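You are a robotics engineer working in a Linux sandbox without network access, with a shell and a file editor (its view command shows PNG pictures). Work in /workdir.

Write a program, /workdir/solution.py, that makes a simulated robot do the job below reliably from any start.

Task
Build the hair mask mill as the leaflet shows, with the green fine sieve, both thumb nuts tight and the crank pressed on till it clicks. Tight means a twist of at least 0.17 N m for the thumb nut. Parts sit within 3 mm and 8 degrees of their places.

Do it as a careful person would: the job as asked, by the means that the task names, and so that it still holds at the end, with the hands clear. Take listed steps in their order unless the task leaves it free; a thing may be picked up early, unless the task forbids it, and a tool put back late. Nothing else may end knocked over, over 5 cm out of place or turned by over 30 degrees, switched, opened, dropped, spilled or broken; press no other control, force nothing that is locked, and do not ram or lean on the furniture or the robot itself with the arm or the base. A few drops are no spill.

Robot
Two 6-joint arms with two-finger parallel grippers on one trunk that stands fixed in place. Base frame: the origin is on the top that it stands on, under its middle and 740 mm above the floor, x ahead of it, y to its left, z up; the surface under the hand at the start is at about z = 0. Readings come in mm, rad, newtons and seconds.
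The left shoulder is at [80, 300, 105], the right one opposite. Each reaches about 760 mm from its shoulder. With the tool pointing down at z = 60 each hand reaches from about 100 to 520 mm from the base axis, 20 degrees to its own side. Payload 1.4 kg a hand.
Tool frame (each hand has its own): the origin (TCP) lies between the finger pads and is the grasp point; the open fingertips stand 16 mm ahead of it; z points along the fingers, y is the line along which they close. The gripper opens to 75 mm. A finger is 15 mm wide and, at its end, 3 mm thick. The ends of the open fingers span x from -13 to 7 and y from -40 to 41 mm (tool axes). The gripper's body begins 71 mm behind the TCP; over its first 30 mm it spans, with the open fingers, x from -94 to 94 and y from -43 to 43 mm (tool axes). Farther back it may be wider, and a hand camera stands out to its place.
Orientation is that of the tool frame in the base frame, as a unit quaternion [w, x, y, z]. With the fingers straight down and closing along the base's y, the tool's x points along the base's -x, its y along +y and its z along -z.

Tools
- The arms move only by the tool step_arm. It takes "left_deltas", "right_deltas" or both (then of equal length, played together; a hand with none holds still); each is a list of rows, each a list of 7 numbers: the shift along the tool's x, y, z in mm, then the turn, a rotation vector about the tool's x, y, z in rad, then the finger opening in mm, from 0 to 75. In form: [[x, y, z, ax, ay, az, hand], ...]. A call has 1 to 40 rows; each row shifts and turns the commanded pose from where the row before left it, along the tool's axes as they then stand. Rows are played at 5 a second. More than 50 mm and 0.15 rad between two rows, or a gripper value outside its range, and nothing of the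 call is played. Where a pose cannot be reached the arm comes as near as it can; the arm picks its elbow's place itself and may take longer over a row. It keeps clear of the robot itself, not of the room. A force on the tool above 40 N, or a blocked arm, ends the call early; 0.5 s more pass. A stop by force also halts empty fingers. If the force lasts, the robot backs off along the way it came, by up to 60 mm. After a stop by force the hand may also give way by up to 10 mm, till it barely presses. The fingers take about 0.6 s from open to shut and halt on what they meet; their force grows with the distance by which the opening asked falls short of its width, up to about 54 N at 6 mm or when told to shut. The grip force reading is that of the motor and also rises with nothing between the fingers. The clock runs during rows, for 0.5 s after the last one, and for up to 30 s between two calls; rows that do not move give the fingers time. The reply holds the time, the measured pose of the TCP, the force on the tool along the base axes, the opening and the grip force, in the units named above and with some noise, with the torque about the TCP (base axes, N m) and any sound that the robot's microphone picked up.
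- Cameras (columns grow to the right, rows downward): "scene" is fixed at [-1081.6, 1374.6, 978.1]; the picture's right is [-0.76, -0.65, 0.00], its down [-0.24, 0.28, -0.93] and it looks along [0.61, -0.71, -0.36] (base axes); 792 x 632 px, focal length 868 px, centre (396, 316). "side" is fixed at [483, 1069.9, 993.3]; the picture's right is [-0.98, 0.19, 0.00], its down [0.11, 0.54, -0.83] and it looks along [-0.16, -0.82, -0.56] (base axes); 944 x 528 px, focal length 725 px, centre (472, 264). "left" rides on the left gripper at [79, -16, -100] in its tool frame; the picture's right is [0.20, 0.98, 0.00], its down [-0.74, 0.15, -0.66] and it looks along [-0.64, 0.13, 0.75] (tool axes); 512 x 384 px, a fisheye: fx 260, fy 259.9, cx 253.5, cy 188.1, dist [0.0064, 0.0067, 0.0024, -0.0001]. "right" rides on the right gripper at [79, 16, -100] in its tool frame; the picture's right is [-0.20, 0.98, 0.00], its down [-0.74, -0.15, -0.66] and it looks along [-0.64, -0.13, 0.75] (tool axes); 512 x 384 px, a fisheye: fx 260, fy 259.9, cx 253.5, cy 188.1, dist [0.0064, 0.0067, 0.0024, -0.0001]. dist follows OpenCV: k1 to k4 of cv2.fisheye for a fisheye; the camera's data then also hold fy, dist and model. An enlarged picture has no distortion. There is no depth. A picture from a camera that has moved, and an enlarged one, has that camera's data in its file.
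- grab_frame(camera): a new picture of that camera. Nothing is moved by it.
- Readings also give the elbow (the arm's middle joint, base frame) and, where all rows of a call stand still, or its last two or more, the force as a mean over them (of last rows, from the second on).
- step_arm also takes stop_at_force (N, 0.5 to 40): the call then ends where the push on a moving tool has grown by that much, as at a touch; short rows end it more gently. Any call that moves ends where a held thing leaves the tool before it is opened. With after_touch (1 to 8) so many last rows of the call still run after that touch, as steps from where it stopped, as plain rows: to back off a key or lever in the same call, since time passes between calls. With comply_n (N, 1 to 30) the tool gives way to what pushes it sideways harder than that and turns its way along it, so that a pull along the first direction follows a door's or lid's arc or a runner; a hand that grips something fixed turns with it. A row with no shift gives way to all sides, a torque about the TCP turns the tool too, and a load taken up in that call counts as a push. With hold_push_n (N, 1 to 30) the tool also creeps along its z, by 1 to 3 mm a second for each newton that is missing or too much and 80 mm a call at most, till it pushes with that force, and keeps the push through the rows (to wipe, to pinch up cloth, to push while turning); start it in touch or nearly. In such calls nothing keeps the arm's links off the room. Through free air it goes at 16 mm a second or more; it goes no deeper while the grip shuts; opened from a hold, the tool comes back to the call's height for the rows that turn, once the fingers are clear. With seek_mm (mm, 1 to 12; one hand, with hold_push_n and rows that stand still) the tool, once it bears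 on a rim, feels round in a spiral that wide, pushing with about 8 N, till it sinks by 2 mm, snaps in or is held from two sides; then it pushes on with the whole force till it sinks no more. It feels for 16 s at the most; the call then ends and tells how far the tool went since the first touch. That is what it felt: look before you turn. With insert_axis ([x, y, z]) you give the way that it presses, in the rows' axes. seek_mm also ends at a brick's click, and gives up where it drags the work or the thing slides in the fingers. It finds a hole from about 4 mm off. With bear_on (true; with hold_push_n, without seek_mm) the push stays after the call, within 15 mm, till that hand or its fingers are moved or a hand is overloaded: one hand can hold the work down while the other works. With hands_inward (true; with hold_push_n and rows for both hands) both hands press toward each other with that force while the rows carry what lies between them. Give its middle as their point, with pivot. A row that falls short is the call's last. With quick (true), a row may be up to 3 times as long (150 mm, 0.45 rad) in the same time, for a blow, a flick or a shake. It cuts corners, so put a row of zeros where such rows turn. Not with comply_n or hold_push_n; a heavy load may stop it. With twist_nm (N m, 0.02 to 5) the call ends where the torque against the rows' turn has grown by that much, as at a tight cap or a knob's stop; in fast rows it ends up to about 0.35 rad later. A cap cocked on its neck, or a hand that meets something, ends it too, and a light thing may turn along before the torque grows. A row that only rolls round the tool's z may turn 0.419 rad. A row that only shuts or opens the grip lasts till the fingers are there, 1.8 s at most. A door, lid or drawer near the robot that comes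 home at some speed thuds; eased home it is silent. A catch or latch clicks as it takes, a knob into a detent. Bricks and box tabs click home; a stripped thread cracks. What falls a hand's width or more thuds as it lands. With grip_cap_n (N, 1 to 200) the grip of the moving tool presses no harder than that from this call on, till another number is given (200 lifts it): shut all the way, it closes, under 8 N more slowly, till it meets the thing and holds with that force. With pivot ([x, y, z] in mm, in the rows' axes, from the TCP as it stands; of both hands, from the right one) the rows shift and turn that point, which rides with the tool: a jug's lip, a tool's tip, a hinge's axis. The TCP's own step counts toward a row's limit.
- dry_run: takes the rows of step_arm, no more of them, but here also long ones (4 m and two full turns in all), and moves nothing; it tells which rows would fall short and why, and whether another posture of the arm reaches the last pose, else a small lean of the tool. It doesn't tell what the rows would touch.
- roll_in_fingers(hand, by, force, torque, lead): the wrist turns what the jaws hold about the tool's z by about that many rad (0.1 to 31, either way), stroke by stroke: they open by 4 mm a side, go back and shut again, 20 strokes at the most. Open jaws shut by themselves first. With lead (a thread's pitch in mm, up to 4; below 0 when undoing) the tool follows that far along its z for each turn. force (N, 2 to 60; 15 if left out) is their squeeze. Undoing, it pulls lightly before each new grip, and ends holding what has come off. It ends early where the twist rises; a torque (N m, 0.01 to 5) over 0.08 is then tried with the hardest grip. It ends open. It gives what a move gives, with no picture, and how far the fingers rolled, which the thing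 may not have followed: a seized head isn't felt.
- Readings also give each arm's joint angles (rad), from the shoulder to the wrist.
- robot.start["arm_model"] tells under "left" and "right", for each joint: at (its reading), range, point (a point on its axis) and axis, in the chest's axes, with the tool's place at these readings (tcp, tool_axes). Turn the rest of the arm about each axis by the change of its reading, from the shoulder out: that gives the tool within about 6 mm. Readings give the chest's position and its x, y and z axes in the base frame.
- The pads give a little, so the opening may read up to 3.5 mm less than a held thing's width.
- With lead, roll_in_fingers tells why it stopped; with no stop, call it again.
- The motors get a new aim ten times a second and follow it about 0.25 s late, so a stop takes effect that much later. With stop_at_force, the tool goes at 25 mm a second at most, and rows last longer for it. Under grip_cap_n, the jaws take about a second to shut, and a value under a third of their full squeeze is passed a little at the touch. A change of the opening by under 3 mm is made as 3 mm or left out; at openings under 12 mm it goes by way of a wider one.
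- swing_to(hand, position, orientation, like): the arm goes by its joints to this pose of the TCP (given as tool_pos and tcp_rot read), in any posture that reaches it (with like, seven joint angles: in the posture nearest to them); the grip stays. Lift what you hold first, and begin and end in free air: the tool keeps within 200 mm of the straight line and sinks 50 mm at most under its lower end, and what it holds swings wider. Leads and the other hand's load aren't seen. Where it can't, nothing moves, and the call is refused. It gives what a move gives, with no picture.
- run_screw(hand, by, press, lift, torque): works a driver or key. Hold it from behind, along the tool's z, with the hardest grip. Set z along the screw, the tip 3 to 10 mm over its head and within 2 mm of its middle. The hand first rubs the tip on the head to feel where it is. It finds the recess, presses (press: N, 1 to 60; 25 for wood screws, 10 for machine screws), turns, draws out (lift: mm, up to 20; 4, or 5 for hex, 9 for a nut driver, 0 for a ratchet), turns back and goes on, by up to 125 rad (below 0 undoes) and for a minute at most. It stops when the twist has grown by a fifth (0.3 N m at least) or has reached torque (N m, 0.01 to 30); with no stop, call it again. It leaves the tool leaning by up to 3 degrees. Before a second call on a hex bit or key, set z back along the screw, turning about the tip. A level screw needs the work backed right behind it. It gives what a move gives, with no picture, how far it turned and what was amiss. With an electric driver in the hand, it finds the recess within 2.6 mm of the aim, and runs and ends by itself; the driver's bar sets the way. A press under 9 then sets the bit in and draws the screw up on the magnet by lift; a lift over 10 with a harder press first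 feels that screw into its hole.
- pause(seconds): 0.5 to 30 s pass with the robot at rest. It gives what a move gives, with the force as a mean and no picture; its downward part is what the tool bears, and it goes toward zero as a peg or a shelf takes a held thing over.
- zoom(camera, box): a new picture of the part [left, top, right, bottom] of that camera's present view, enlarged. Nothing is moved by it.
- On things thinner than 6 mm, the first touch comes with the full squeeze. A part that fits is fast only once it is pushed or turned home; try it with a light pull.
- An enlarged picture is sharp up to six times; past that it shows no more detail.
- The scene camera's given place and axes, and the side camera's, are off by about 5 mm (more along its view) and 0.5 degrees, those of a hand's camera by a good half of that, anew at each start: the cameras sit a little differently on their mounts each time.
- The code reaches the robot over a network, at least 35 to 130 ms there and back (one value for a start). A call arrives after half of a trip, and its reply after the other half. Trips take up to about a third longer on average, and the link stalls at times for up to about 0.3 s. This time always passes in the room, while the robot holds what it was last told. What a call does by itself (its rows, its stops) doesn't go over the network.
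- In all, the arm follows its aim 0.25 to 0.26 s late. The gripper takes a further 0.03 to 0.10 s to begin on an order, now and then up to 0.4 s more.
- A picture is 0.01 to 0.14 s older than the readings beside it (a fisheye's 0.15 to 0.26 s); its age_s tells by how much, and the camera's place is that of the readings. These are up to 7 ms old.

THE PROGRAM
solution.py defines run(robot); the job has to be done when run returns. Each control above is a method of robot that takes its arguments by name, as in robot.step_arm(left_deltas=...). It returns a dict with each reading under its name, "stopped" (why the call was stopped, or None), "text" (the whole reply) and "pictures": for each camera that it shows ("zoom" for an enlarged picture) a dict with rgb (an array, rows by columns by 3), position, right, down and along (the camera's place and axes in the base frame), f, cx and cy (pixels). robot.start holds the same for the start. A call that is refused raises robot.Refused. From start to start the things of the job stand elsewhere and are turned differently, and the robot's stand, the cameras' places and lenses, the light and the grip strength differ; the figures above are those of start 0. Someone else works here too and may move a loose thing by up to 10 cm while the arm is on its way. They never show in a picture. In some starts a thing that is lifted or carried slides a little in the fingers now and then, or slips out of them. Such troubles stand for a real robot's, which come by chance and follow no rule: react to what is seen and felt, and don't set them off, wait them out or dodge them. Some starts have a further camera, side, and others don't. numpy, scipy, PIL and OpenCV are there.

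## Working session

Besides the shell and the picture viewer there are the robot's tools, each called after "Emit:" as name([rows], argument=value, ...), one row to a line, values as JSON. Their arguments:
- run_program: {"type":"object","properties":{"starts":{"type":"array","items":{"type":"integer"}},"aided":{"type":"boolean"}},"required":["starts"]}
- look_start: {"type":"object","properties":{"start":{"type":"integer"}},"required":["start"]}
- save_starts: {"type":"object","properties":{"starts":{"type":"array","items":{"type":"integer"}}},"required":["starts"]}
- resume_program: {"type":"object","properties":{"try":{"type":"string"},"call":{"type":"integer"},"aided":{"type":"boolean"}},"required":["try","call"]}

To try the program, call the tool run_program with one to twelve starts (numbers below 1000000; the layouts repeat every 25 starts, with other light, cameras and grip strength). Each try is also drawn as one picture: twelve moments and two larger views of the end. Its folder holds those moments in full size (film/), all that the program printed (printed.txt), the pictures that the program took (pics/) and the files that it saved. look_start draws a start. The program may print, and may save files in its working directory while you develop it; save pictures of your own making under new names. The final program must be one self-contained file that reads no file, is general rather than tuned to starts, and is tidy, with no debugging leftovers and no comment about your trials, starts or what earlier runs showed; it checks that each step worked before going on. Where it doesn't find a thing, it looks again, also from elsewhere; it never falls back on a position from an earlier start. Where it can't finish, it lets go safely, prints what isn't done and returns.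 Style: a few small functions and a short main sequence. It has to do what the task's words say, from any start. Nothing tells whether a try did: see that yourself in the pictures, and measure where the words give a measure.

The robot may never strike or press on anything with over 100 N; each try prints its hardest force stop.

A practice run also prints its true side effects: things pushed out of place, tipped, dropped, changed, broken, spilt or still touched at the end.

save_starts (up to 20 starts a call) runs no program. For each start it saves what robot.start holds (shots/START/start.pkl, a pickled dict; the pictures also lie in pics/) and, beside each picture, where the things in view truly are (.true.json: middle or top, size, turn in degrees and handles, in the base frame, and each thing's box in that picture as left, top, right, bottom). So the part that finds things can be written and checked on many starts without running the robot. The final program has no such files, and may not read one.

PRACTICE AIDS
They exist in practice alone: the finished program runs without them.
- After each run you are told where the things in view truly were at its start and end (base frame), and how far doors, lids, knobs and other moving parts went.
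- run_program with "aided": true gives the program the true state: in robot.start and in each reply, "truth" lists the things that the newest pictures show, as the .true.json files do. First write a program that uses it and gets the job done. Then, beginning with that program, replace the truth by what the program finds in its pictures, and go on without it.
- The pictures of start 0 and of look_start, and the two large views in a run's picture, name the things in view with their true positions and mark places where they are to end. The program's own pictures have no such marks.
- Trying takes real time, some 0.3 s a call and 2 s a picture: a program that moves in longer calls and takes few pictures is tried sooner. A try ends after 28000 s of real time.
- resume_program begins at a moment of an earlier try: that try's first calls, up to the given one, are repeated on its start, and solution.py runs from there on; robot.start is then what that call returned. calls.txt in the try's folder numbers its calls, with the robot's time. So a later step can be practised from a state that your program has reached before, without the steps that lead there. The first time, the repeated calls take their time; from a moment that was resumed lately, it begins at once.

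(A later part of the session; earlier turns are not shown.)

View /workdir/pics/a.png

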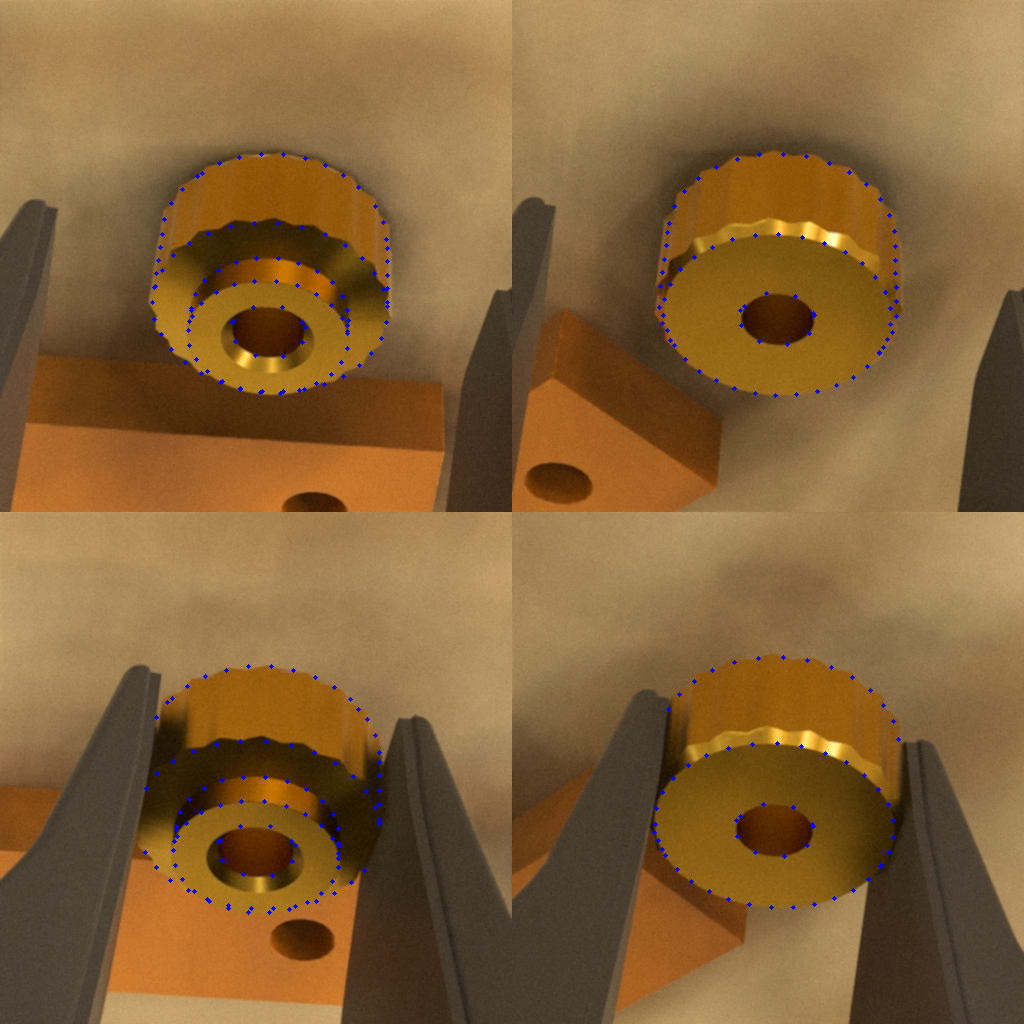

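```bash
cd /workdir && wc -l src/*.py && cat src/1_geometry.py src/2_shapes.py src/3_camera.py
```

```text
  211 src/1_geometry.py
  125 src/2_shapes.py
  142 src/3_camera.py
   47 src/4_filter.py
  268 src/5_arm.py
  257 src/6_scene.py
  218 src/7_planning.py
  358 src/8_skills.py
  106 src/9_main.py
 1732 total
"""Build the hair mask mill with two soft arms, guided by the hand cameras.

Lengths are in mm and angles in rad. A pose is a 4 x 4 matrix.
"""
import contextlib
import copy
import functools
import itertools
from dataclasses import dataclass, replace

import cv2
import numpy as np
from scipy.linalg import block_diag
from scipy.ndimage import binary_erosion, distance_transform_edt, label, map_coordinates
from scipy.spatial import ConvexHull, cKDTree
from scipy.spatial.transform import Rotation

DEG = np.pi / 180
norm = np.linalg.norm


class Trouble(Exception):
    """A step did not work out."""


# ---------------------------------------------------------------- poses

def shift(x=0.0, y=0.0, z=0.0):
    T = np.eye(4)
    T[:3, 3] = x, y, z
    return T


def turn(axis, angle):
    i, j = {"x": (1, 2), "y": (2, 0), "z": (0, 1)}[axis]
    T = np.eye(4)
    T[i, i] = T[j, j] = np.cos(angle)
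    T[j, i] = np.sin(angle)
    T[i, j] = -T[j, i]
    return T


def twist(v):
    """The pose of a shift and a rotation vector."""
    T = shift(*v[:3])
    T[:3, :3] = cv2.Rodrigues(np.array(v[3:], float))[0]
    return T


def untwist(T):
    return np.r_[T[:3, 3], Rotation.from_matrix(T[:3, :3]).as_rotvec()]


def about(point, T):
    """A motion T carried out about a point."""
    return shift(*point) @ T @ shift(*-np.array(point))


def inv(T):
    out = np.eye(4)
    out[:3, :3] = T[:3, :3].T
    out[:3, 3] = -T[:3, 3] @ T[:3, :3]
    return out


def apply(T, points):
    return np.asarray(points, float) @ T[:3, :3].T + T[:3, 3]


def unit(v):
    return v / (norm(v, axis=-1, keepdims=True) + 1e-12)


def slopes(function, x, step=1e-5):
    """The Jacobian of a function at x."""
    y = function(x)
    return np.stack([(function(x + d) - y) / step for d in np.eye(len(x)) * step], -1)


# ---------------------------------------------------------------- shapes
# An edge sample is a row: point, tangent, the normals of its two faces, and whether it is a crease.

def carried(T, edges):
    """Edge samples after a motion."""
    return np.c_[apply(T, edges[:, :3]), edges[:, 3:12] @ np.kron(np.eye(3), T[:3, :3].T), edges[:, 12]]


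class Lathe:
    """A profile of (r, z) corners swept round a point or round a core rectangle."""

    def __init__(self, profile, at=np.eye(4), core=(0, 0), hole=False):
        self.profile, self.core = np.array(profile, float), np.array(core, float)
        self.at, self.hole = at, hole
        self.low = self.profile[:, 1].min()
        cells = np.round((self.profile - [0, self.low]) * 10 + [0, 1]).astype(np.int32)
        self.section = cv2.fillPoly(np.zeros(cells.max(0)[::-1] + 2, np.uint8), [cells], 1)

    def holds(self, points):
        X = apply(inv(self.at), points)
        r = norm(np.maximum(abs(X[:, :2]) - self.core, 0), axis=1)
        rows, columns = self.section.shape
        return self.section[np.clip((X[:, 2] - self.low) * 10 + 1.5, 0, rows - 1).astype(int),
                            np.minimum(r * 10 + .5, columns - 1).astype(int)] > 0

    def ring(self, angles):
        out = np.c_[np.cos(angles), np.sin(angles), 0 * angles]
        return np.sign(out) * [*self.core, 0], out

    def edges(self):
        up, rows = np.array([0, 0, 1.]), []
        runs = np.roll(self.profile, -1, 0) - self.profile
        faces = unit(runs[:, ::-1] * [1, -1])

        def normal(k, out):
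            return out * faces[k, 0] + up * faces[k, 1]

        for k, ((r, z), (dr, dz)) in enumerate(zip(self.profile, runs)):
            if r > 0:
                centre, out = self.ring(midpoints(4 * np.clip(int(r * .8), 1, 16)) * 2 * np.pi)
                for axis, sign in itertools.product((0, 1), (1, -1)):
                    along = np.outer(midpoints(self.core[axis]) * 2 - 1, np.eye(3)[axis] * self.core[axis])
                    side = np.eye(3)[1 - axis] * sign
                    centre = np.r_[centre, along + side * self.core[1 - axis]]
                    out = np.r_[out, along * 0 + side]
                rows.append(np.c_[centre + out * r + up * z, np.cross(up, out), normal(k - 1, out),
                                  normal(k, out), np.full(len(out), faces[k - 1] @ faces[k] < .75)])
            if abs(faces[k, 0]) > .3 and 2 * r + dr > 0:
                angles = midpoints(48) * 2 * np.pi
                centre, out = self.ring(angles)
                before, after = (normal(k, self.ring(angles + d)[1]) for d in (-np.pi / 48, np.pi / 48))
                for t in midpoints(np.hypot(dr, dz) / 2):
                    rows.append(np.c_[centre + out * (r + t * dr) + up * (z + t * dz),
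                                      unit(out * dr + up * dz), before, after, np.zeros(48)])
        edges = np.concatenate(rows)
        edges[:, 6:12] *= -1 if self.hole else 1
        return carried(self.at, edges)


class Block:
    """The convex hull of some corners."""
    hole = False

    def __init__(self, corners):
        self.hull = ConvexHull(corners)

    def holds(self, points):
        planes = self.hull.equations
        return (points @ planes[:, :3].T + planes[:, 3] < 0).all(1)

    def edges(self):
        hull, rows = self.hull, []
        for f, g in ((f, g) for f, others in enumerate(hull.neighbors) for g in others if f < g):
            m, n = hull.equations[[f, g], :3]
            if m @ n < .97:
                a, b = hull.points[np.intersect1d(hull.simplices[f], hull.simplices[g])]
                rows += [np.r_[a + t * (b - a), unit(b - a), m, n, m @ n < .75] for t in midpoints(norm(b - a) / 2)]
        return np.array(rows)


class Placed:
    """A shape at a pose, as one solid of a larger shape."""
    hole = False

    def __init__(self, shape, at):
        self.shape, self.at = shape, at

    def holds(self, points):
        return self.shape.holds(apply(inv(self.at), points))

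    def edges(self):
        return carried(self.at, self.shape.edges)


class Shape:
    """Solids and holes, laid over one another in turn."""

    def __init__(self, tinted, *others):
        self.solids = [*tinted, *others]
        self.edges = np.concatenate([solid.edges() for solid in self.solids])
        patch = np.concatenate([solid.edges()[:, :3] for solid in tinted])
        self.patch = patch[ConvexHull(patch).vertices]
        self.points = self.edges[:, :3]
        self.low, self.high = self.points.min(0), self.points.max(0)
        self.middle = self.points.mean(0)
        self.radius = norm(self.points - self.middle, axis=1).max()

    def holds(self, points):
        near = ((points > self.low - .5) & (points < self.high + .5)).all(-1)
        X = points[near]
        inside = np.zeros(len(X), bool)
        for solid in self.solids:
            inside = inside & ~solid.holds(X) if solid.hole else inside | solid.holds(X)
        near[near] = inside
        return near


def midpoints(count):
    count = int(np.ceil(count))
    return (np.arange(count) + .5) / max(count, 1)


def tube(outer, z0, z1, inner=0):
    return [(inner, z0), (outer, z0), (outer, z1), (inner, z1)]


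def pin(r, z0, z1, chamfer):
    return [(0, z0), (r, z0), (r, z1 - chamfer), (r - chamfer, z1), (0, z1)]


def box(xs, ys, zs):
    return list(itertools.product(xs, ys, zs))
# ---------------------------------------------------------------- the kit and the gripper
# A part's origin is the middle of its underside. The first solids of a shape have the part's own colour.

POST_X, STUD_TOP, FINGERTIP = 60, 140, 15
POST = [(0, 14.5), (6.95, 14.5), (6.95, 112.2), *pin(2.93, 112.2, STUD_TOP, 1)[1:]]
STAND = Shape([Lathe([(0, 3.5), (18.2, 3.5), (18.2, 13.3), (17, 14.5), (0, 14.5)], core=(61.5, 27.4))],
              Lathe(tube(29.9, 14.5, 19.3, 27.4)), Lathe(POST, shift(-POST_X)), Lathe(POST, shift(POST_X)))
CUP = Shape([Lathe([(0, 0), (25, 0), (29, 58), (26.85, 58), (23, 3), (0, 3)])])
HOPPER = Shape([Lathe([(21.9, 0), (30, 0), (30, 16), (45, 46), (41.8, 46), (26.9, 16), (26.9, 3), (21.9, 3)]),
                *(Block(box((43 * s, 72 * s), (-11, 11), (38, 46))) for s in (1, -1))],
               *(Lathe(tube(3.63, 38, 46), shift(x), hole=True) for x in (-POST_X, POST_X)))
SIEVE = Shape([Lathe(tube(26, 0, 3, 23.5)), Lathe(pin(3.8, 3, 26, 1.35))], Lathe(tube(23.5, 0, 2.7)))
PADDLE = Shape([Lathe(tube(8, 0, 35)), Lathe(pin(4.6, 35, 72, 1.3)),
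                *(Block(apply(turn("z", a * DEG) @ shift(z=5.8) @ turn("x", 53 * DEG),
                              box((6, 23.4), (-6.2, 6.2), (-1.3, 1.3)))) for a in (0, 120, 240))])
BAR = Shape([Block(box((-73, 73), (-12, 12), (0, 10)))],
            *(Lathe(tube(r, 0, 10), shift(x), hole=True) for x, r in ((-POST_X, 3.6), (0, 5.5), (POST_X, 3.6))))
NUT = Shape([Lathe([(3.5, 1.3), (4.8, 0), (7, 0), (7, 3), (11.2, 3), (11.2, 13), (10.7, 14), (3.5, 14)])])
RING = Shape([Lathe([(5.5, 0), (10.25, 0), (10.25, 8.4), (9.65, 9), (6.3, 9), (5.5, 8.2)])])
CRANK = Shape([Block([(x + r * np.cos(a), s * (9.4 - r + r * np.sin(a)), z) for s in (1, -1) for z in (0, 13.8)
                      for x, r, first in ((37, 9, 0), (-6.8, 3.2, 90))
                      for a in np.linspace(first, first + 90, 5) * DEG])],
              Lathe([(0, 14.8), (7.55, 14.8), (10.1, 19.8), (10.1, 33), (7.55, 38), (0, 38)], shift(36.2)))
BODY = Shape([Block(box((-92, 10), (-50, 50), (-95, -58)))])


def finger_blocks(side, opening):
    tip, knee, root = (box((back, 7), side * (opening / 2 + np.array(thickness)), [z]) for back, thickness, z in
                       ((-5.7, (.25, 2.9), FINGERTIP), (-25.8, (.25, 7.5), -11.6), (-71, (4.7, 25), -54.1)))
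    return [Block(tip + knee), Block(knee + root)]


@functools.cache
def fingers(opening):
    return Shape(finger_blocks(1, opening) + finger_blocks(-1, opening))


@dataclass(eq=False)
class Grip:
    """The tool's pose in a part's frame, the width it holds, the width it opens to and how awkward it is."""
    tool: np.ndarray
    width: float
    opening: float
    cost: float
    tilt: np.ndarray = None  # for a grip that only turns a part up: how far short of upright it sets it down


def grips(x, low, width, headings, cost=0., leans=(0, 10, 20, 30, 40, -15, -27, -38)):
    """Grips from above with the fingertips down to a height; the tool leans about the line it closes along."""
    return [Grip(shift(x, 0, low + 4 * np.cos(lean) + 6 * abs(np.sin(lean))) @ turn("z", heading * DEG)
                 @ turn("y", np.pi - lean) @ shift(z=4 - FINGERTIP), width, min(width + 18, 75), cost + 2 * lean ** 2)
            for heading in headings for lean in np.array(leans) * DEG]


UPRIGHT = (np.eye(4),)
ON_SIDE = tuple(shift(z=9.7) @ turn("x", side * 90 * DEG) for side in (1, -1))


def side_grips():
    """Grips on the crank as it lies on its side. Those on its knob can turn it nearly upright, from where it drops."""
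    knob = [Grip(shift(36.2, 0, 27) @ turn("x", side * slant * DEG) @ turn("z", heading * DEG) @ turn("y", np.pi)
                 @ shift(z=5 - FINGERTIP), 20.2, 38, 0., about((0, 9.4 * side, 0), turn("x", -side * 18 * DEG)))
            for side in (1, -1) for heading in (90, -90) for slant in (48, 56, 64, 78, 90, 105)]
    return knob + [replace(grip, tool=shift(z=6.9) @ inv(rest) @ grip.tool) for rest in ON_SIDE
                   for grip in grips(2, 4, 13.8, [0, 180], leans=(0, 15, 28, 40))]


def tipped(shape, angle):
    """The pose of a shape on the table when it has tipped over its rim by some degrees, about y."""
    T = turn("y", angle * DEG)
    x, _, z = shape.points[apply(T, shape.points)[:, 2].argmin()]
    return shift(x) @ T @ shift(-x, 0, -z)


def toppled(shape, height, width, short, *angles):
    """How a part may lie after a fall, and grips across its axis that can set it down a little short of upright."""
    slants = (short + angles[0]) / 2 + np.sign(short) * np.array([-8, 0, 8, 22, 35, 50, 78, 86])
    return {"falls": tuple(tipped(shape, angle) for angle in angles),
            "tumbles": [Grip(shift(z=height) @ turn("y", np.pi - slant * DEG) @ turn("z", roll) @ shift(z=4 - FINGERTIP),
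                             width, min(width + 18, 75), 0., tipped(shape, short)) for slant in slants for roll in (0, np.pi)]}


@dataclass(eq=False)
class Kind:
    """A sort of part: how it looks, how it is held and where it goes on the stand."""
    name: str
    shape: Shape
    tint: callable          # about 1 for its colour, from a pixel's warmth, rosiness and lightness
    folds: int              # how many turns about its z look the same; 0 if all do
    grips: list = ()
    seats: list = ()        # its places in the stand's frame
    mouths: tuple = ()      # at what heights above its seat it has to be lined up, with which part and how closely
    rests: tuple = UPRIGHT  # the ways it may lie on the table
    tumbles: list = ()      # the grips for when it does not stand upright
    falls: tuple = ()       # more ways it may lie, after a fall
    spares: list = ()       # grips that only serve on the table
    squeeze: float = 35
    proud: float = 0        # how far above its seat it stays until it is screwed home
    snaps: bool = False
    faintest: float = .33   # the poorest fit of its edges that still shows it on its seat


THUMB_NUT = Kind("thumb nut", NUT, lambda warm, rosy, light: warm / .8, 0, grips(0, 3, 22.4, [0]),
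                 [shift(-POST_X, 0, 130), shift(POST_X, 0, 130)], [(10, "stand", .5)], proud=6.2,
                 **toppled(NUT, 8.5, 22.4, 22, 90, 180))
KIT = [
    Kind("stand", STAND, lambda warm, rosy, light: -warm / 1.25, 2),
    Kind("cup", CUP, lambda warm, rosy, light: rosy / .9, 0, grips(0, 45, 57.5, [0]),
         [shift(z=14.5)], [(4.8, "stand", 1)], squeeze=20, **toppled(CUP, 35, 55.5, 20, 86, 180)),
    Kind("hopper", HOPPER, lambda warm, rosy, light: (.3 - warm) / .42 * (light > -.9) * (warm > -.9), 2,
         grips(-62, 36, 22, [0]), [shift(z=74)], [(28, "stand", .6)], spares=grips(-62, 36, 22, [180], 1)),
    Kind("fine sieve", SIEVE, lambda warm, rosy, light: -rosy / .4, 0, grips(0, 12, 7.6, [0]),
         [shift(z=77)], [(13, "hopper", 1.2)], **toppled(SIEVE, 1.5, 52, 62, 135)),
    Kind("paddle", PADDLE, lambda warm, rosy, light: -light / .9, 3, grips(0, 21, 16, range(0, 120, 15)),
         [shift(z=80) @ turn("z", -87.5 * DEG)], [(23, "fine sieve", .6)], faintest=.22,
         spares=grips(0, 54, 9.2, range(0, 120, 15), 0, (-15, -30, -42, -54)), **toppled(PADDLE, 25, 16, -17, -100)),
    Kind("bridge bar", BAR, lambda warm, rosy, light: warm / .9, 2, grips(0, 1.8, 24, [0]) + grips(30, 1.8, 24, [0, 180], 2),
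         [shift(z=120)], [(32, "paddle", .8), (20, "stand", .8)], spares=grips(60, 1.8, 24, [0, 180], 5)),
    THUMB_NUT,
    THUMB_NUT,
    Kind("spacer ring", RING, lambda warm, rosy, light: -warm / 1.1 * (rosy < .4), 0, grips(0, 1.8, 20.5, [0]),
         [shift(z=130)], [(22, "paddle", .7)], **toppled(RING, 4.5, 20.5, 35, 90)),
    Kind("crank", CRANK, lambda warm, rosy, light: -rosy / .9, 1, grips(2, 2.5, 18.8, [0, 180]),
         [shift(z=139)], [(13, "paddle", .8)], UPRIGHT + ON_SIDE, side_grips(), snaps=True),
]
# ---------------------------------------------------------------- pictures

COMPASS = np.c_[np.cos(midpoints(16) * 2 * np.pi), np.sin(midpoints(16) * 2 * np.pi)]


class Picture:
    """A plain (fisheye) or enlarged (pinhole) picture of a hand camera."""

    def __init__(self, data, arm):
        self.rgb, self.arm, self.q, self.width = data["rgb"], arm, arm.q, arm.width
        self.size = np.array(self.rgb.shape[1::-1])
        self.focal = np.array([data["f"], data.get("fy", data["f"])])
        self.centre = np.array([data["cx"], data["cy"]]) - .5
        self.lens = np.r_[data["dist"][::-1], 1] if "dist" in data else None

    def project(self, X):
        if self.lens is None:
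            scale = 1 / np.maximum(X[..., 2], 1e-3)
        else:
            r = np.hypot(X[..., 0], X[..., 1]) + 1e-9
            angle = np.arctan2(r, X[..., 2])
            scale = angle * np.polyval(self.lens, angle ** 2) / r
        return X[..., :2] * scale[..., None] * self.focal + self.centre

    def ray(self, pixel):
        x = (pixel - self.centre) / self.focal
        if self.lens is None:
            return unit(np.r_[x, 1])
        angle = norm(x)
        for _ in range(6):
            angle = norm(x) / np.polyval(self.lens, angle ** 2)
        return np.r_[unit(x) * np.sin(angle), np.cos(angle)]

    def shows(self, X, border=4):
        u = self.project(X)
        return (u > border).all(-1) & (u < self.size - border).all(-1) & (X[..., 2] > .5 * norm(X, axis=-1))

    def smooth(self):
        """The picture with less grain and stronger colours."""
        image = cv2.GaussianBlur(self.rgb.astype(np.float32), (0, 0), 1.0)
        return 2 * image - image.mean(2, keepdims=True)

    def colours(self):
        """How warm, how rosy and how light each pixel is; all are 0 for the table's wood."""
        red, green, blue = np.log(cv2.GaussianBlur(self.rgb / self.arm.wood, (0, 0), .7) + .04).transpose(2, 0, 1)
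        return 1.3 * red + green - 2.3 * blue, 2.3 * red - 3.6 * green + 1.3 * blue, (red + green + blue) / 3

    def wood(self, least):
        """Where the table shows. Glare makes it look less warm, nearly like the walls."""
        warm, rosy, light = self.colours
        return (cv2.GaussianBlur(warm, (0, 0), 1.5) > least) & (warm < .65) & (abs(rosy) < .3) & (light > -.8)

    def table(self):
        """Where the bare table surely shows: in large patches with the wood's colour and its grain."""
        warm = self.colours[0]
        grain = np.minimum(abs(cv2.GaussianBlur(warm, (0, 0), 1.2) - cv2.GaussianBlur(warm, (0, 0), 4)), .1)
        sure = cv2.morphologyEx(self.wood(.03).astype(np.uint8), cv2.MORPH_CLOSE, np.ones((35, 35))) > 0
        labels = label(binary_erosion(self.wood(-.3) & sure, iterations=2))[0]
        areas, grains = np.bincount(labels.ravel()), np.bincount(labels.ravel(), grain.ravel())
        return (labels > 0) & ((areas > 3000) & (grains > .02 * areas))[labels]

    def edge_peaks(self, pixels, normals, reach):
        """Strength (0 to 1) and place of the edges that cross each normal."""
        steps, image = np.arange(-reach - 2, reach + 3.), self.smooth
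        line = pixels[:, None] + normals[:, None] * steps[:, None]
        beside = (normals[:, ::-1] * [1, -1])[:, None]
        a, b, c = (cv2.remap(image, (line + k * beside).astype(np.float32), None, cv2.INTER_LINEAR,
                             borderMode=cv2.BORDER_REPLICATE) for k in (-1.5, 0, 1.5))
        colour, askew = (a + b + c) / 3, norm(c - a, axis=2)[:, 2:-2] / 3
        slope = norm(colour[:, 2:] - colour[:, :-2], axis=2) / 2
        a, b, c = slope[:, :-2], slope[:, 1:-1], slope[:, 2:]
        peak = (b > a) & (b >= c) & (askew < .6 * b)
        faint = .05 * (colour[:, 2:-2].mean(2) + 25)
        return peak * b ** 2 / (b ** 2 + faint ** 2), steps[2:-2] + peak * .5 * (a - c) / np.minimum(a - 2 * b + c, -1e-9)


def visible_edges(shape, T, screens):
    """The edge samples that a camera at the origin sees of a shape at T, past the (shape, pose) screens."""
    E = shape.edges
    sight = unit(inv(T)[:3, 3] - E[:, :3])
    a, b = (sight * E[:, 6:9]).sum(1), (sight * E[:, 9:12]).sum(1)
    facing = (a * b <= 0) | ((E[:, 12] > 0) & (a > 0) & (b > 0))
    E, sight = E[facing], sight[facing]
    steps = np.r_[.7, 1.3, np.arange(2, 20.), np.arange(20, 80, 1.7), np.linspace(80, norm(apply(T, shape.middle)), 40)]
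    rays = (E[:, :3] + .3 * unit(E[:, 6:9] + E[:, 9:12]))[:, None] + sight[:, None] * steps[:, None]
    hidden = shape.holds(rays).any(1)
    for screen, pose in screens:
        hidden[~hidden] = screen.holds(apply(inv(pose) @ T, rays[~hidden])).any(1)
    return E[~hidden]


class Outline:
    """The edges found in one picture near those of a shape."""

    def __init__(self, picture, edges, T, reach):
        self.picture, self.points = picture, edges[:, :3]
        X = apply(T, self.points)
        self.pixels = picture.project(X)
        along = picture.project(X + edges[:, 3:6] @ T[:3, :3].T * .1) - self.pixels
        self.normals = unit(along[:, ::-1] * [1, -1])
        self.scale = picture.focal[0] / norm(X, axis=1)
        self.strength, self.place = picture.edge_peaks(self.pixels, self.normals, int(2 * reach * self.scale.max()) + 3)

    def offsets(self, T):
        return ((self.picture.project(apply(T, self.points)) - self.pixels) * self.normals).sum(1)

    def match(self, T, reach):
        """For each sample: how well it lies on an edge, the miss in pixels, and the miss's weight."""
        spread = np.maximum(.6 * reach * self.scale, .9)
        miss = self.place - self.offsets(T)[:, None]
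        merit = self.strength * np.exp(-.5 * (miss / spread[:, None]) ** 2)
        best = np.arange(len(miss)), merit.argmax(1)
        return merit[best], miss[best], merit[best] / np.maximum(spread, .25 * self.scale) ** 2 / max(4, len(miss) / 30)


@dataclass
class Fit:
    """A pose, how well it lies on the edges (0 to 1), their hold on it, their pull and how many samples told so."""
    pose: np.ndarray
    score: float = 0.
    information: np.ndarray = None
    pull: np.ndarray = None
    count: int = 1


def fit_edges(pictures, shape, T, prior, stiffness, screens, reach):
    """Refine a shape's pose T in the camera's frame; a spring ties it to the prior pose."""
    for span in (reach, reach / 2, min(reach / 3, .8), .5):
        edges = visible_edges(shape, T, screens)
        shown = [(picture, edges[picture.shows(apply(T, edges[:, :3]))]) for picture in pictures]
        outlines = [Outline(picture, part, T, span) for picture, part in shown if len(part) > 5]
        if not outlines:
            return Fit(T)
        J = np.concatenate([slopes(lambda v: o.offsets(T @ twist(v)), np.zeros(6)) for o in outlines])
        for k in range(5):
            merit, miss, weight = np.concatenate([o.match(T, span * .85 ** k) for o in outlines], axis=1)
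            information = J.T @ (J * weight[:, None])
            pull = J.T @ (weight * miss) - stiffness @ untwist(inv(prior) @ T)
            T = T @ twist(np.linalg.solve(stiffness + information, pull))
    return Fit(T, merit.sum() / (len(merit) + 5), information, stiffness @ untwist(inv(prior) @ T), len(merit))
```

```bash
cd /workdir && cat src/4_filter.py src/5_arm.py
```

```text
# ---------------------------------------------------------------- estimation

def spread(*sigmas):
    """Standard deviations of a pose, given in mm and degrees."""
    return np.array(sigmas) * [1, 1, 1, DEG, DEG, DEG]


class Filter:
    """A Kalman filter over corrections x to the arms' readings and to the poses of the parts."""

    def __init__(self):
        self.x, self.P = np.zeros(0), np.zeros((0, 0))

    def add(self, sigmas):
        self.x, self.P = np.r_[self.x, 0 * sigmas], block_diag(self.P, np.diag(sigmas ** 2))
        return np.arange(len(self.x))[-len(sigmas):]

    def loosen(self, slots, sigmas):
        self.P[slots, slots] += sigmas ** 2

    def fade(self, slots, keep, sigmas):
        """Keep a share of what is known and draw the rest anew."""
        self.x[slots] *= keep
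        self.P[slots] *= keep
        self.P[:, slots] *= keep
        self.loosen(slots, sigmas * np.sqrt(1 - keep ** 2))

    def predict(self, model, slots, x):
        """A pose that depends on some slots of x, and its Jacobian."""
        T, pick = model(x), np.eye(len(x))[slots]
        return T, slopes(lambda v: untwist(inv(T) @ model(x + v @ pick)), np.zeros(len(slots))) @ pick

    def update(self, model, slots, fit, noise):
        """Take in what the edges in a picture say about a pose."""
        x = self.x
        for _ in range(3):
            T, J = self.predict(model, slots, x)
            gain = self.P @ J.T @ np.linalg.inv(np.eye(6) + fit.information @ (J @ self.P @ J.T + noise))
            x, last = self.x + gain @ (fit.pull - fit.information @ (untwist(inv(fit.pose) @ T) + J @ (self.x - x))), x
            if norm((J @ (x - last))[3:]) < .5 * DEG:
                break
        P = self.P - gain @ fit.information @ J @ self.P
        self.x, self.P = x, (P + P.T) / 2

    def insist(self, model, slots, sigmas):
        """Take in that a pose is about the identity."""
        self.update(model, slots, Fit(np.eye(4), 1., np.diag(sigmas ** -2), np.zeros(6)), np.zeros((6, 6)))
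# ---------------------------------------------------------------- arms
# Joints: azimuth, shoulder, elbow, wrist pitch, wrist side and roll.

LIMITS = np.array([[-2.58, -1.536, .6, -1.536, -1.535, -2.059], [2.58, 2.059, 3.054, 1.536, 1.535, 2.059]])
FLANGE = turn("y", np.pi / 2) @ shift(44, 0, 166.3)
STIFFNESS = np.array([80, 80, 80, 40, 10, 10]) * 1e3
FRICTION = np.array([.42, 1.1, 1.05, .87, .8, .75]) * DEG
JOINT_ERROR = np.array([1, 1, 1, 3, 2, 2.5]) * DEG
JOINT_PLAY = np.array([.15, .2, .2, .2, .15, .15]) * DEG
BASE_ERROR = spread(8, 4, 4, .4, .6, .5)
MOUNT_ERROR = spread(1.8, 1.8, 4, .25, .25, .25)
SUBSETS = np.array(list(itertools.product((0, 1), repeat=6))[1:])


def links(side, q):
    """The frames of the upper arm, the forearm, the wrist and the tool."""
    upper = shift(60, 300 * side, 105) @ turn("z", q[0]) @ shift(20) @ turn("y", q[1])
    fore = upper @ shift(z=264) @ turn("y", q[2] - np.pi / 2)
    wrist = fore @ shift(245, 0, 60) @ turn("y", q[3])
    return upper, fore, wrist, wrist @ shift(74) @ turn("z", q[4]) @ turn("x", q[5]) @ FLANGE


def joints(side, tool):
    """The joint angles that put the tool at a pose, or None."""
    flange = tool @ inv(FLANGE)
    x, y, z = flange[:3, 3] - [60, 300 * side, 105]
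    azimuth = np.arctan2(y, x)
    M = turn("z", -azimuth) @ flange
    pitch = np.arctan2(-M[2, 0], M[0, 0])
    r, z = np.hypot(x, y) - 20 - 74 * np.cos(pitch), z + 74 * np.sin(pitch)
    forearm = np.hypot(245, 60)
    cosine = (r * r + z * z - 264 ** 2 - forearm ** 2) / (2 * 264 * forearm)
    if abs(cosine) > 1:
        return None
    bend = np.arccos(cosine)
    shoulder = np.arctan2(r, z) - np.arctan2(forearm * np.sin(bend), 264 + forearm * cosine)
    elbow = bend + np.arctan2(60, 245)
    return np.array([azimuth, shoulder, elbow, pitch - shoulder - elbow + np.pi / 2,
                     np.arcsin(np.clip(M[1, 0], -1, 1)), np.arctan2(-M[1, 2], M[1, 1])])


def between(a, b, step):
    """Evenly spaced joint angles after a, up to b."""
    count = max(1, int(np.ceil(norm(b - a) / step)))
    return [a + (b - a) * k / count for k in range(1, count + 1)]


class Arm:
    """One arm as its motors see it, with a joint servo that works against the friction."""

    def __init__(self, robot, name, side, belief):
        self.robot, self.name, self.side, self.belief = robot, name, side, belief
        self.errors = np.array([belief.add(e) for e in (JOINT_ERROR, JOINT_PLAY, BASE_ERROR, MOUNT_ERROR)])
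        self.slots, self.seen_at = self.errors.ravel(), np.zeros(6)
        self.lag, self.kick = np.array([-FRICTION, FRICTION]), np.full((2, 6), .15 * DEG)
        self.sounds, self.played = [], 0
        self.read(robot.start)
        self.opening = min(self.width, 75.)
        start = robot.start["pictures"][name]
        camera = shift(*start["position"])
        camera[:3, :3] = Rotation.from_matrix(np.c_[start["right"], start["down"], start["along"]]).as_matrix()
        self.mount, self.lens = inv(self.tool(self.q)) @ camera, Picture(start, self)
        self.anchor(self.q)

    def tool(self, q):
        """Where the motors believe the tool to be."""
        return links(self.side, q)[3]

    def base(self, x):
        return about((60, 300 * self.side, 0), twist(x[self.errors[2]]))

    def frames(self, x, q):
        """Where the links truly are at these readings."""
        return self.base(x) @ links(self.side, q + x[self.errors[0]] + x[self.errors[1]])

    def pose(self, x=None, q=None):
        return self.frames(self.belief.x if x is None else x, self.q if q is None else q)[3]

    def camera(self, x, q=None):
        return self.pose(x, q) @ self.mount @ twist(x[self.errors[3]])

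    def reading(self, tool):
        """The readings at which the tool truly has a pose, or None."""
        x = self.belief.x
        q = joints(self.side, inv(self.base(x)) @ tool)
        return None if q is None else q - x[self.errors[0]] - x[self.errors[1]]

    def leeway(self, q):
        """How far some readings are from their nearest limit."""
        return -1. if q is None else min((q - self.limits[0]).min(), (self.limits[1] - q).min())

    def reach(self, tool):
        """Like reading, but the tool leans outward where the wrist cannot bend or the elbow cannot stretch enough."""
        axis = unit(np.cross(tool[:3, 3] - [60, 300 * self.side, 0], [0, 0, 1]))

        def leaning(angle):
            q = self.reading(about(tool[:3, 3], twist([0, 0, 0, *axis * angle])) @ tool)
            return q, q is not None and min(q[2] - self.limits[0, 2], self.limits[1, 3] - q[3]) > 1.5 * DEG

        (q, enough), low, high = leaning(0), 0, 32 * DEG
        if not enough:
            while high - low > .3 * DEG:
                middle = (low + high) / 2
                low, high = (low, middle) if leaning(middle)[1] else (middle, high)
            q = leaning(high)[0]
        return q if self.leeway(q) > 0 else None

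    def drift(self, q):
        """What is known of the joints' play fades as they move."""
        self.belief.fade(self.errors[1], np.exp(-np.sqrt(norm(q - self.seen_at)) * 1.5), JOINT_PLAY)
        self.seen_at = q

    def read(self, reply):
        """Take the joint angles from the readings; the tool's position is the finest of them."""
        T = shift(*reply[self.name + "_tool_pos"])
        T[:3, :3] = Rotation.from_quat(np.roll(reply[self.name + "_tcp_rot"], -1)).as_matrix()
        self.angles = list(reply[self.name + "_joint angles"])
        q = (np.delete(self.angles, 2) - [0, 0, 0, 0, np.pi / 2, 0]) * [-self.side, 1, 1, 1, self.side, -self.side]
        weight = np.array([1, 1, 1, .01, .01, .01]) ** -1. * 10
        J = slopes(lambda v: untwist(inv(T) @ self.tool(v)) * weight, q)
        self.q = q - np.linalg.solve(J.T @ J + 1e6 * np.eye(6), J.T @ (untwist(inv(T) @ self.tool(q)) * weight))
        self.width, self.torque = reply[self.name + "_gripper_width"], reply[self.name + "_torque"][2]
        self.sounds += [str(reply["heard"])] if "heard" in reply else []
        outward = np.array([[-1], [1]])  # a joint whose reading is off meets its true stop early
        self.limits = LIMITS - outward * np.clip(outward * self.belief.x[self.errors[0]] - DEG, 0, 6 * DEG)
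        self.drift(self.q)

    def anchor(self, *aims):
        """Set the first aim that is accepted in absolute terms; rows only count from the last aim, and their errors add up."""
        for q in aims:
            self.aim, self.played = np.clip(q, LIMITS[0] + DEG, LIMITS[1] - DEG), 0
            T = self.tool(self.aim)
            orientation = np.roll(Rotation.from_matrix(T[:3, :3]).as_quat(), 1).tolist()
            with contextlib.suppress(self.robot.Refused):
                return self.read(self.robot.swing_to(hand=self.name, position=T[:3, 3].tolist(),
                                                     orientation=orientation, like=self.angles))

    def renew_aim(self):
        if self.played > 40 and self.leeway(self.aim) > DEG:
            self.anchor(self.aim)

    def rows(self, path, opening):
        return [[*untwist(inv(self.tool(a)) @ self.tool(b)).tolist(), opening] for a, b in zip(path, path[1:])]

    def allows(self, corners, opening):
        """Whether the robot would let the arm go through some joint angles without meeting itself."""
        corners = [self.aim, *np.clip(corners, LIMITS[0] + DEG, LIMITS[1] - DEG)]
        step = max(.08, norm(np.diff(corners, axis=0), axis=1).sum() / (40 - len(corners)))
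        path = [self.aim] + [q for a, b in zip(corners, corners[1:]) for q in between(a, b, step)]
        with contextlib.suppress(self.robot.Refused):
            return "fall short" not in self.robot.dry_run(**{self.name + "_deltas": self.rows(path, float(opening))})["text"]
        return True

    def send(self, aims, opening=None, **options):
        """Play joint aims, one to a row."""
        self.opening = self.opening if opening is None else float(np.clip(opening, 0, 75))
        path = [self.aim]
        for aim in np.clip(aims, LIMITS[0] + .2 * DEG, LIMITS[1] - .2 * DEG):
            row = self.rows([path[-1], aim], 0)[0]
            path += between(path[-1], aim, norm(aim - path[-1]) / max(norm(row[:3]) / 45, norm(row[3:]) / .14, .5) + 1e-9)
        for k in range(0, len(path) - 1, 40):
            reply = self.robot.step_arm(**{self.name + "_deltas": self.rows(path[k:k + 41], self.opening)}, **options)
            self.read(reply)
            self.aim, self.played = path[k:k + 41][-1], self.played + len(path[k + 1:k + 41])
            stopped = reply["stopped"] or "out of reach" in reply["text"] and "out of reach"
            if stopped:
                self.anchor(*path[:norm(path - self.q, axis=1).argmin()][-2:-5:-1], self.q)
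                raise Trouble(f"the {self.name} arm was stopped: {stopped}")

    def lead(self, motion, least=.1 * DEG):
        """How far the aim has to be ahead of each joint for a motion; the middle of its play for none."""
        return np.where(motion > least, self.lag[1], np.where(motion < -least, self.lag[0], self.lag.mean(0)))

    def follow(self, corners, opening=None, speed=.13, ease=.012, learn=True, **options):
        """Move through a list of joint angles, ease off at the end, and learn how far each joint trails."""
        if any(q is None for q in corners):
            raise Trouble(f"the {self.name} arm cannot reach that far")
        corners = np.array([self.q, *corners])
        marks = np.r_[0, np.cumsum(norm(np.diff(corners, axis=0), axis=1))]
        left = [0., ease]
        while left[-1] < marks[-1]:
            left.append(left[-1] + min(speed, ease + .6 * left[-1]))
        path = np.array([np.interp(marks[-1] - np.array(left[::-1]), marks, column) for column in corners.T]).T
        heading, aims = np.zeros(6), []
        for k in range(1, len(path)):
            ahead = path[min(k + 2, len(path) - 1)] - path[k - 1]
            heading = np.where(abs(ahead) > .1 * DEG, ahead, heading)
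            aims.append(path[k] + self.lead(heading))
        self.send(aims + aims[-1:], opening, **options)
        if learn:
            self.renew_aim()
            short = np.clip(path[-1] - self.q, -.5 * DEG, .5 * DEG) * (heading != 0)
            self.lag += np.where([heading < 0, heading > 0], .5, .2) * short

    def glide(self, *tools, **options):
        """Move the tool slowly along straight lines."""
        path = []
        for a, b in zip((self.pose(), *tools), tools):
            step = untwist(inv(a) @ b)
            count = int(max(norm(step[:3]) / 12, norm(step[3:]) / .1)) + 1
            path += [self.reach(a @ twist(step * k / count)) for k in range(1, count + 1)]
        self.follow(path, **{"speed": .05, **options})

    def rise(self, height):
        """Lift the tool straight up by a height, or as far as it goes."""
        tops = [shift(z=z) @ self.pose() for z in np.arange(height, 0, -5)]
        self.glide(*[top for top in tops if self.reach(top) is not None][:1])

    def nudge(self, step):
        """Move some joints a little with a short pulse; the friction then holds them."""
        goal, ways = self.q + step, np.array([step < 0, step > 0])
        pulse = goal + self.lead(step, 0) + np.sign(step) * (self.kick * ways).sum(0)
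        self.send([pulse, pulse, goal + self.lag.mean(0)])
        self.kick += ways * .6 * np.clip(np.sign(step) * (goal - self.q), -.4 * DEG, .4 * DEG)
        self.kick = np.clip(self.kick, -.6 * DEG, 1.2 * DEG)

    def error(self, q, goal, nose, weights):
        """How far a point that rides with the tool, and the tool's turn, are from where a goal pose has them."""
        T = self.pose(None, q)
        return np.r_[apply(T - goal, nose), untwist(T @ inv(goal))[3:]] * weights

    def miss(self, *target):
        return norm(self.error(self.q, *target))

    def settle(self, goal, nose, weights, tolerance):
        """Nudge the joints towards a goal pose, as few at a time as will do, since each one scatters."""
        misses, kick = [], self.kick.copy()
        while len(misses) < 16:
            miss = self.error(self.q, goal, nose, weights)
            misses.append(norm(miss))
            if misses[-1] < tolerance:
                break
            if len(misses) > 3 and min(misses[-3:]) > max(.8 * misses[0], 2 * tolerance):
                self.kick = kick  # the hand touches something, so these nudges say nothing about the friction
                break
            self.renew_aim()
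            J = slopes(lambda q: self.error(q, goal, nose, weights), self.q)
            steps = [-np.linalg.solve(M.T @ M + 400 * np.eye(6), M.T @ miss) for M in J * SUBSETS[:, None]]
            self.nudge(min(steps, key=lambda step: norm(miss + J @ step) ** 2 + norm(J * (step != 0) * .12 * DEG) ** 2
                           + 1e3 * (self.leeway(self.q + step) < min(DEG, self.leeway(self.q)))))

    def press(self, force):
        """Push straight down through the give of the joints."""
        J = slopes(lambda q: untwist(self.pose(None, q) @ inv(self.pose())), self.q)
        J[:3] = slopes(lambda q: self.pose(None, q)[:3, 3], self.q)
        aim = self.q - J[2] * force / STIFFNESS + self.lead(np.linalg.solve(J, -np.eye(6)[2] * 2))
        self.send(between(self.aim, aim, .015) + [aim] * 2)

    def relax(self):
        """Aim at where the joints are."""
        self.send(between(self.aim, self.q + self.lag.mean(0), .04))

    def grip(self, opening, **options):
        """Move the fingers while the joints stay where they are."""
        self.relax()
        self.send([self.aim] * 2, opening, **options)

    def picture(self, points=None):
        """A plain picture, or an enlarged one round some points."""
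        if points is None:
            return Picture(self.robot.grab_frame(camera=self.name)["pictures"][self.name], self)
        pixels = self.lens.project(apply(inv(self.camera(self.belief.x)), points))
        half = np.clip(np.ptp(pixels, axis=0).max() / 2 + 14, 44, 150)
        centre = np.clip((pixels.min(0) + pixels.max(0)) / 2, half, self.lens.size - half)
        return self.zoom(np.r_[centre - half, centre + half])

    def zoom(self, frame):
        return Picture(self.robot.zoom(camera=self.name, box=[int(v) for v in frame])["pictures"]["zoom"], self)
```

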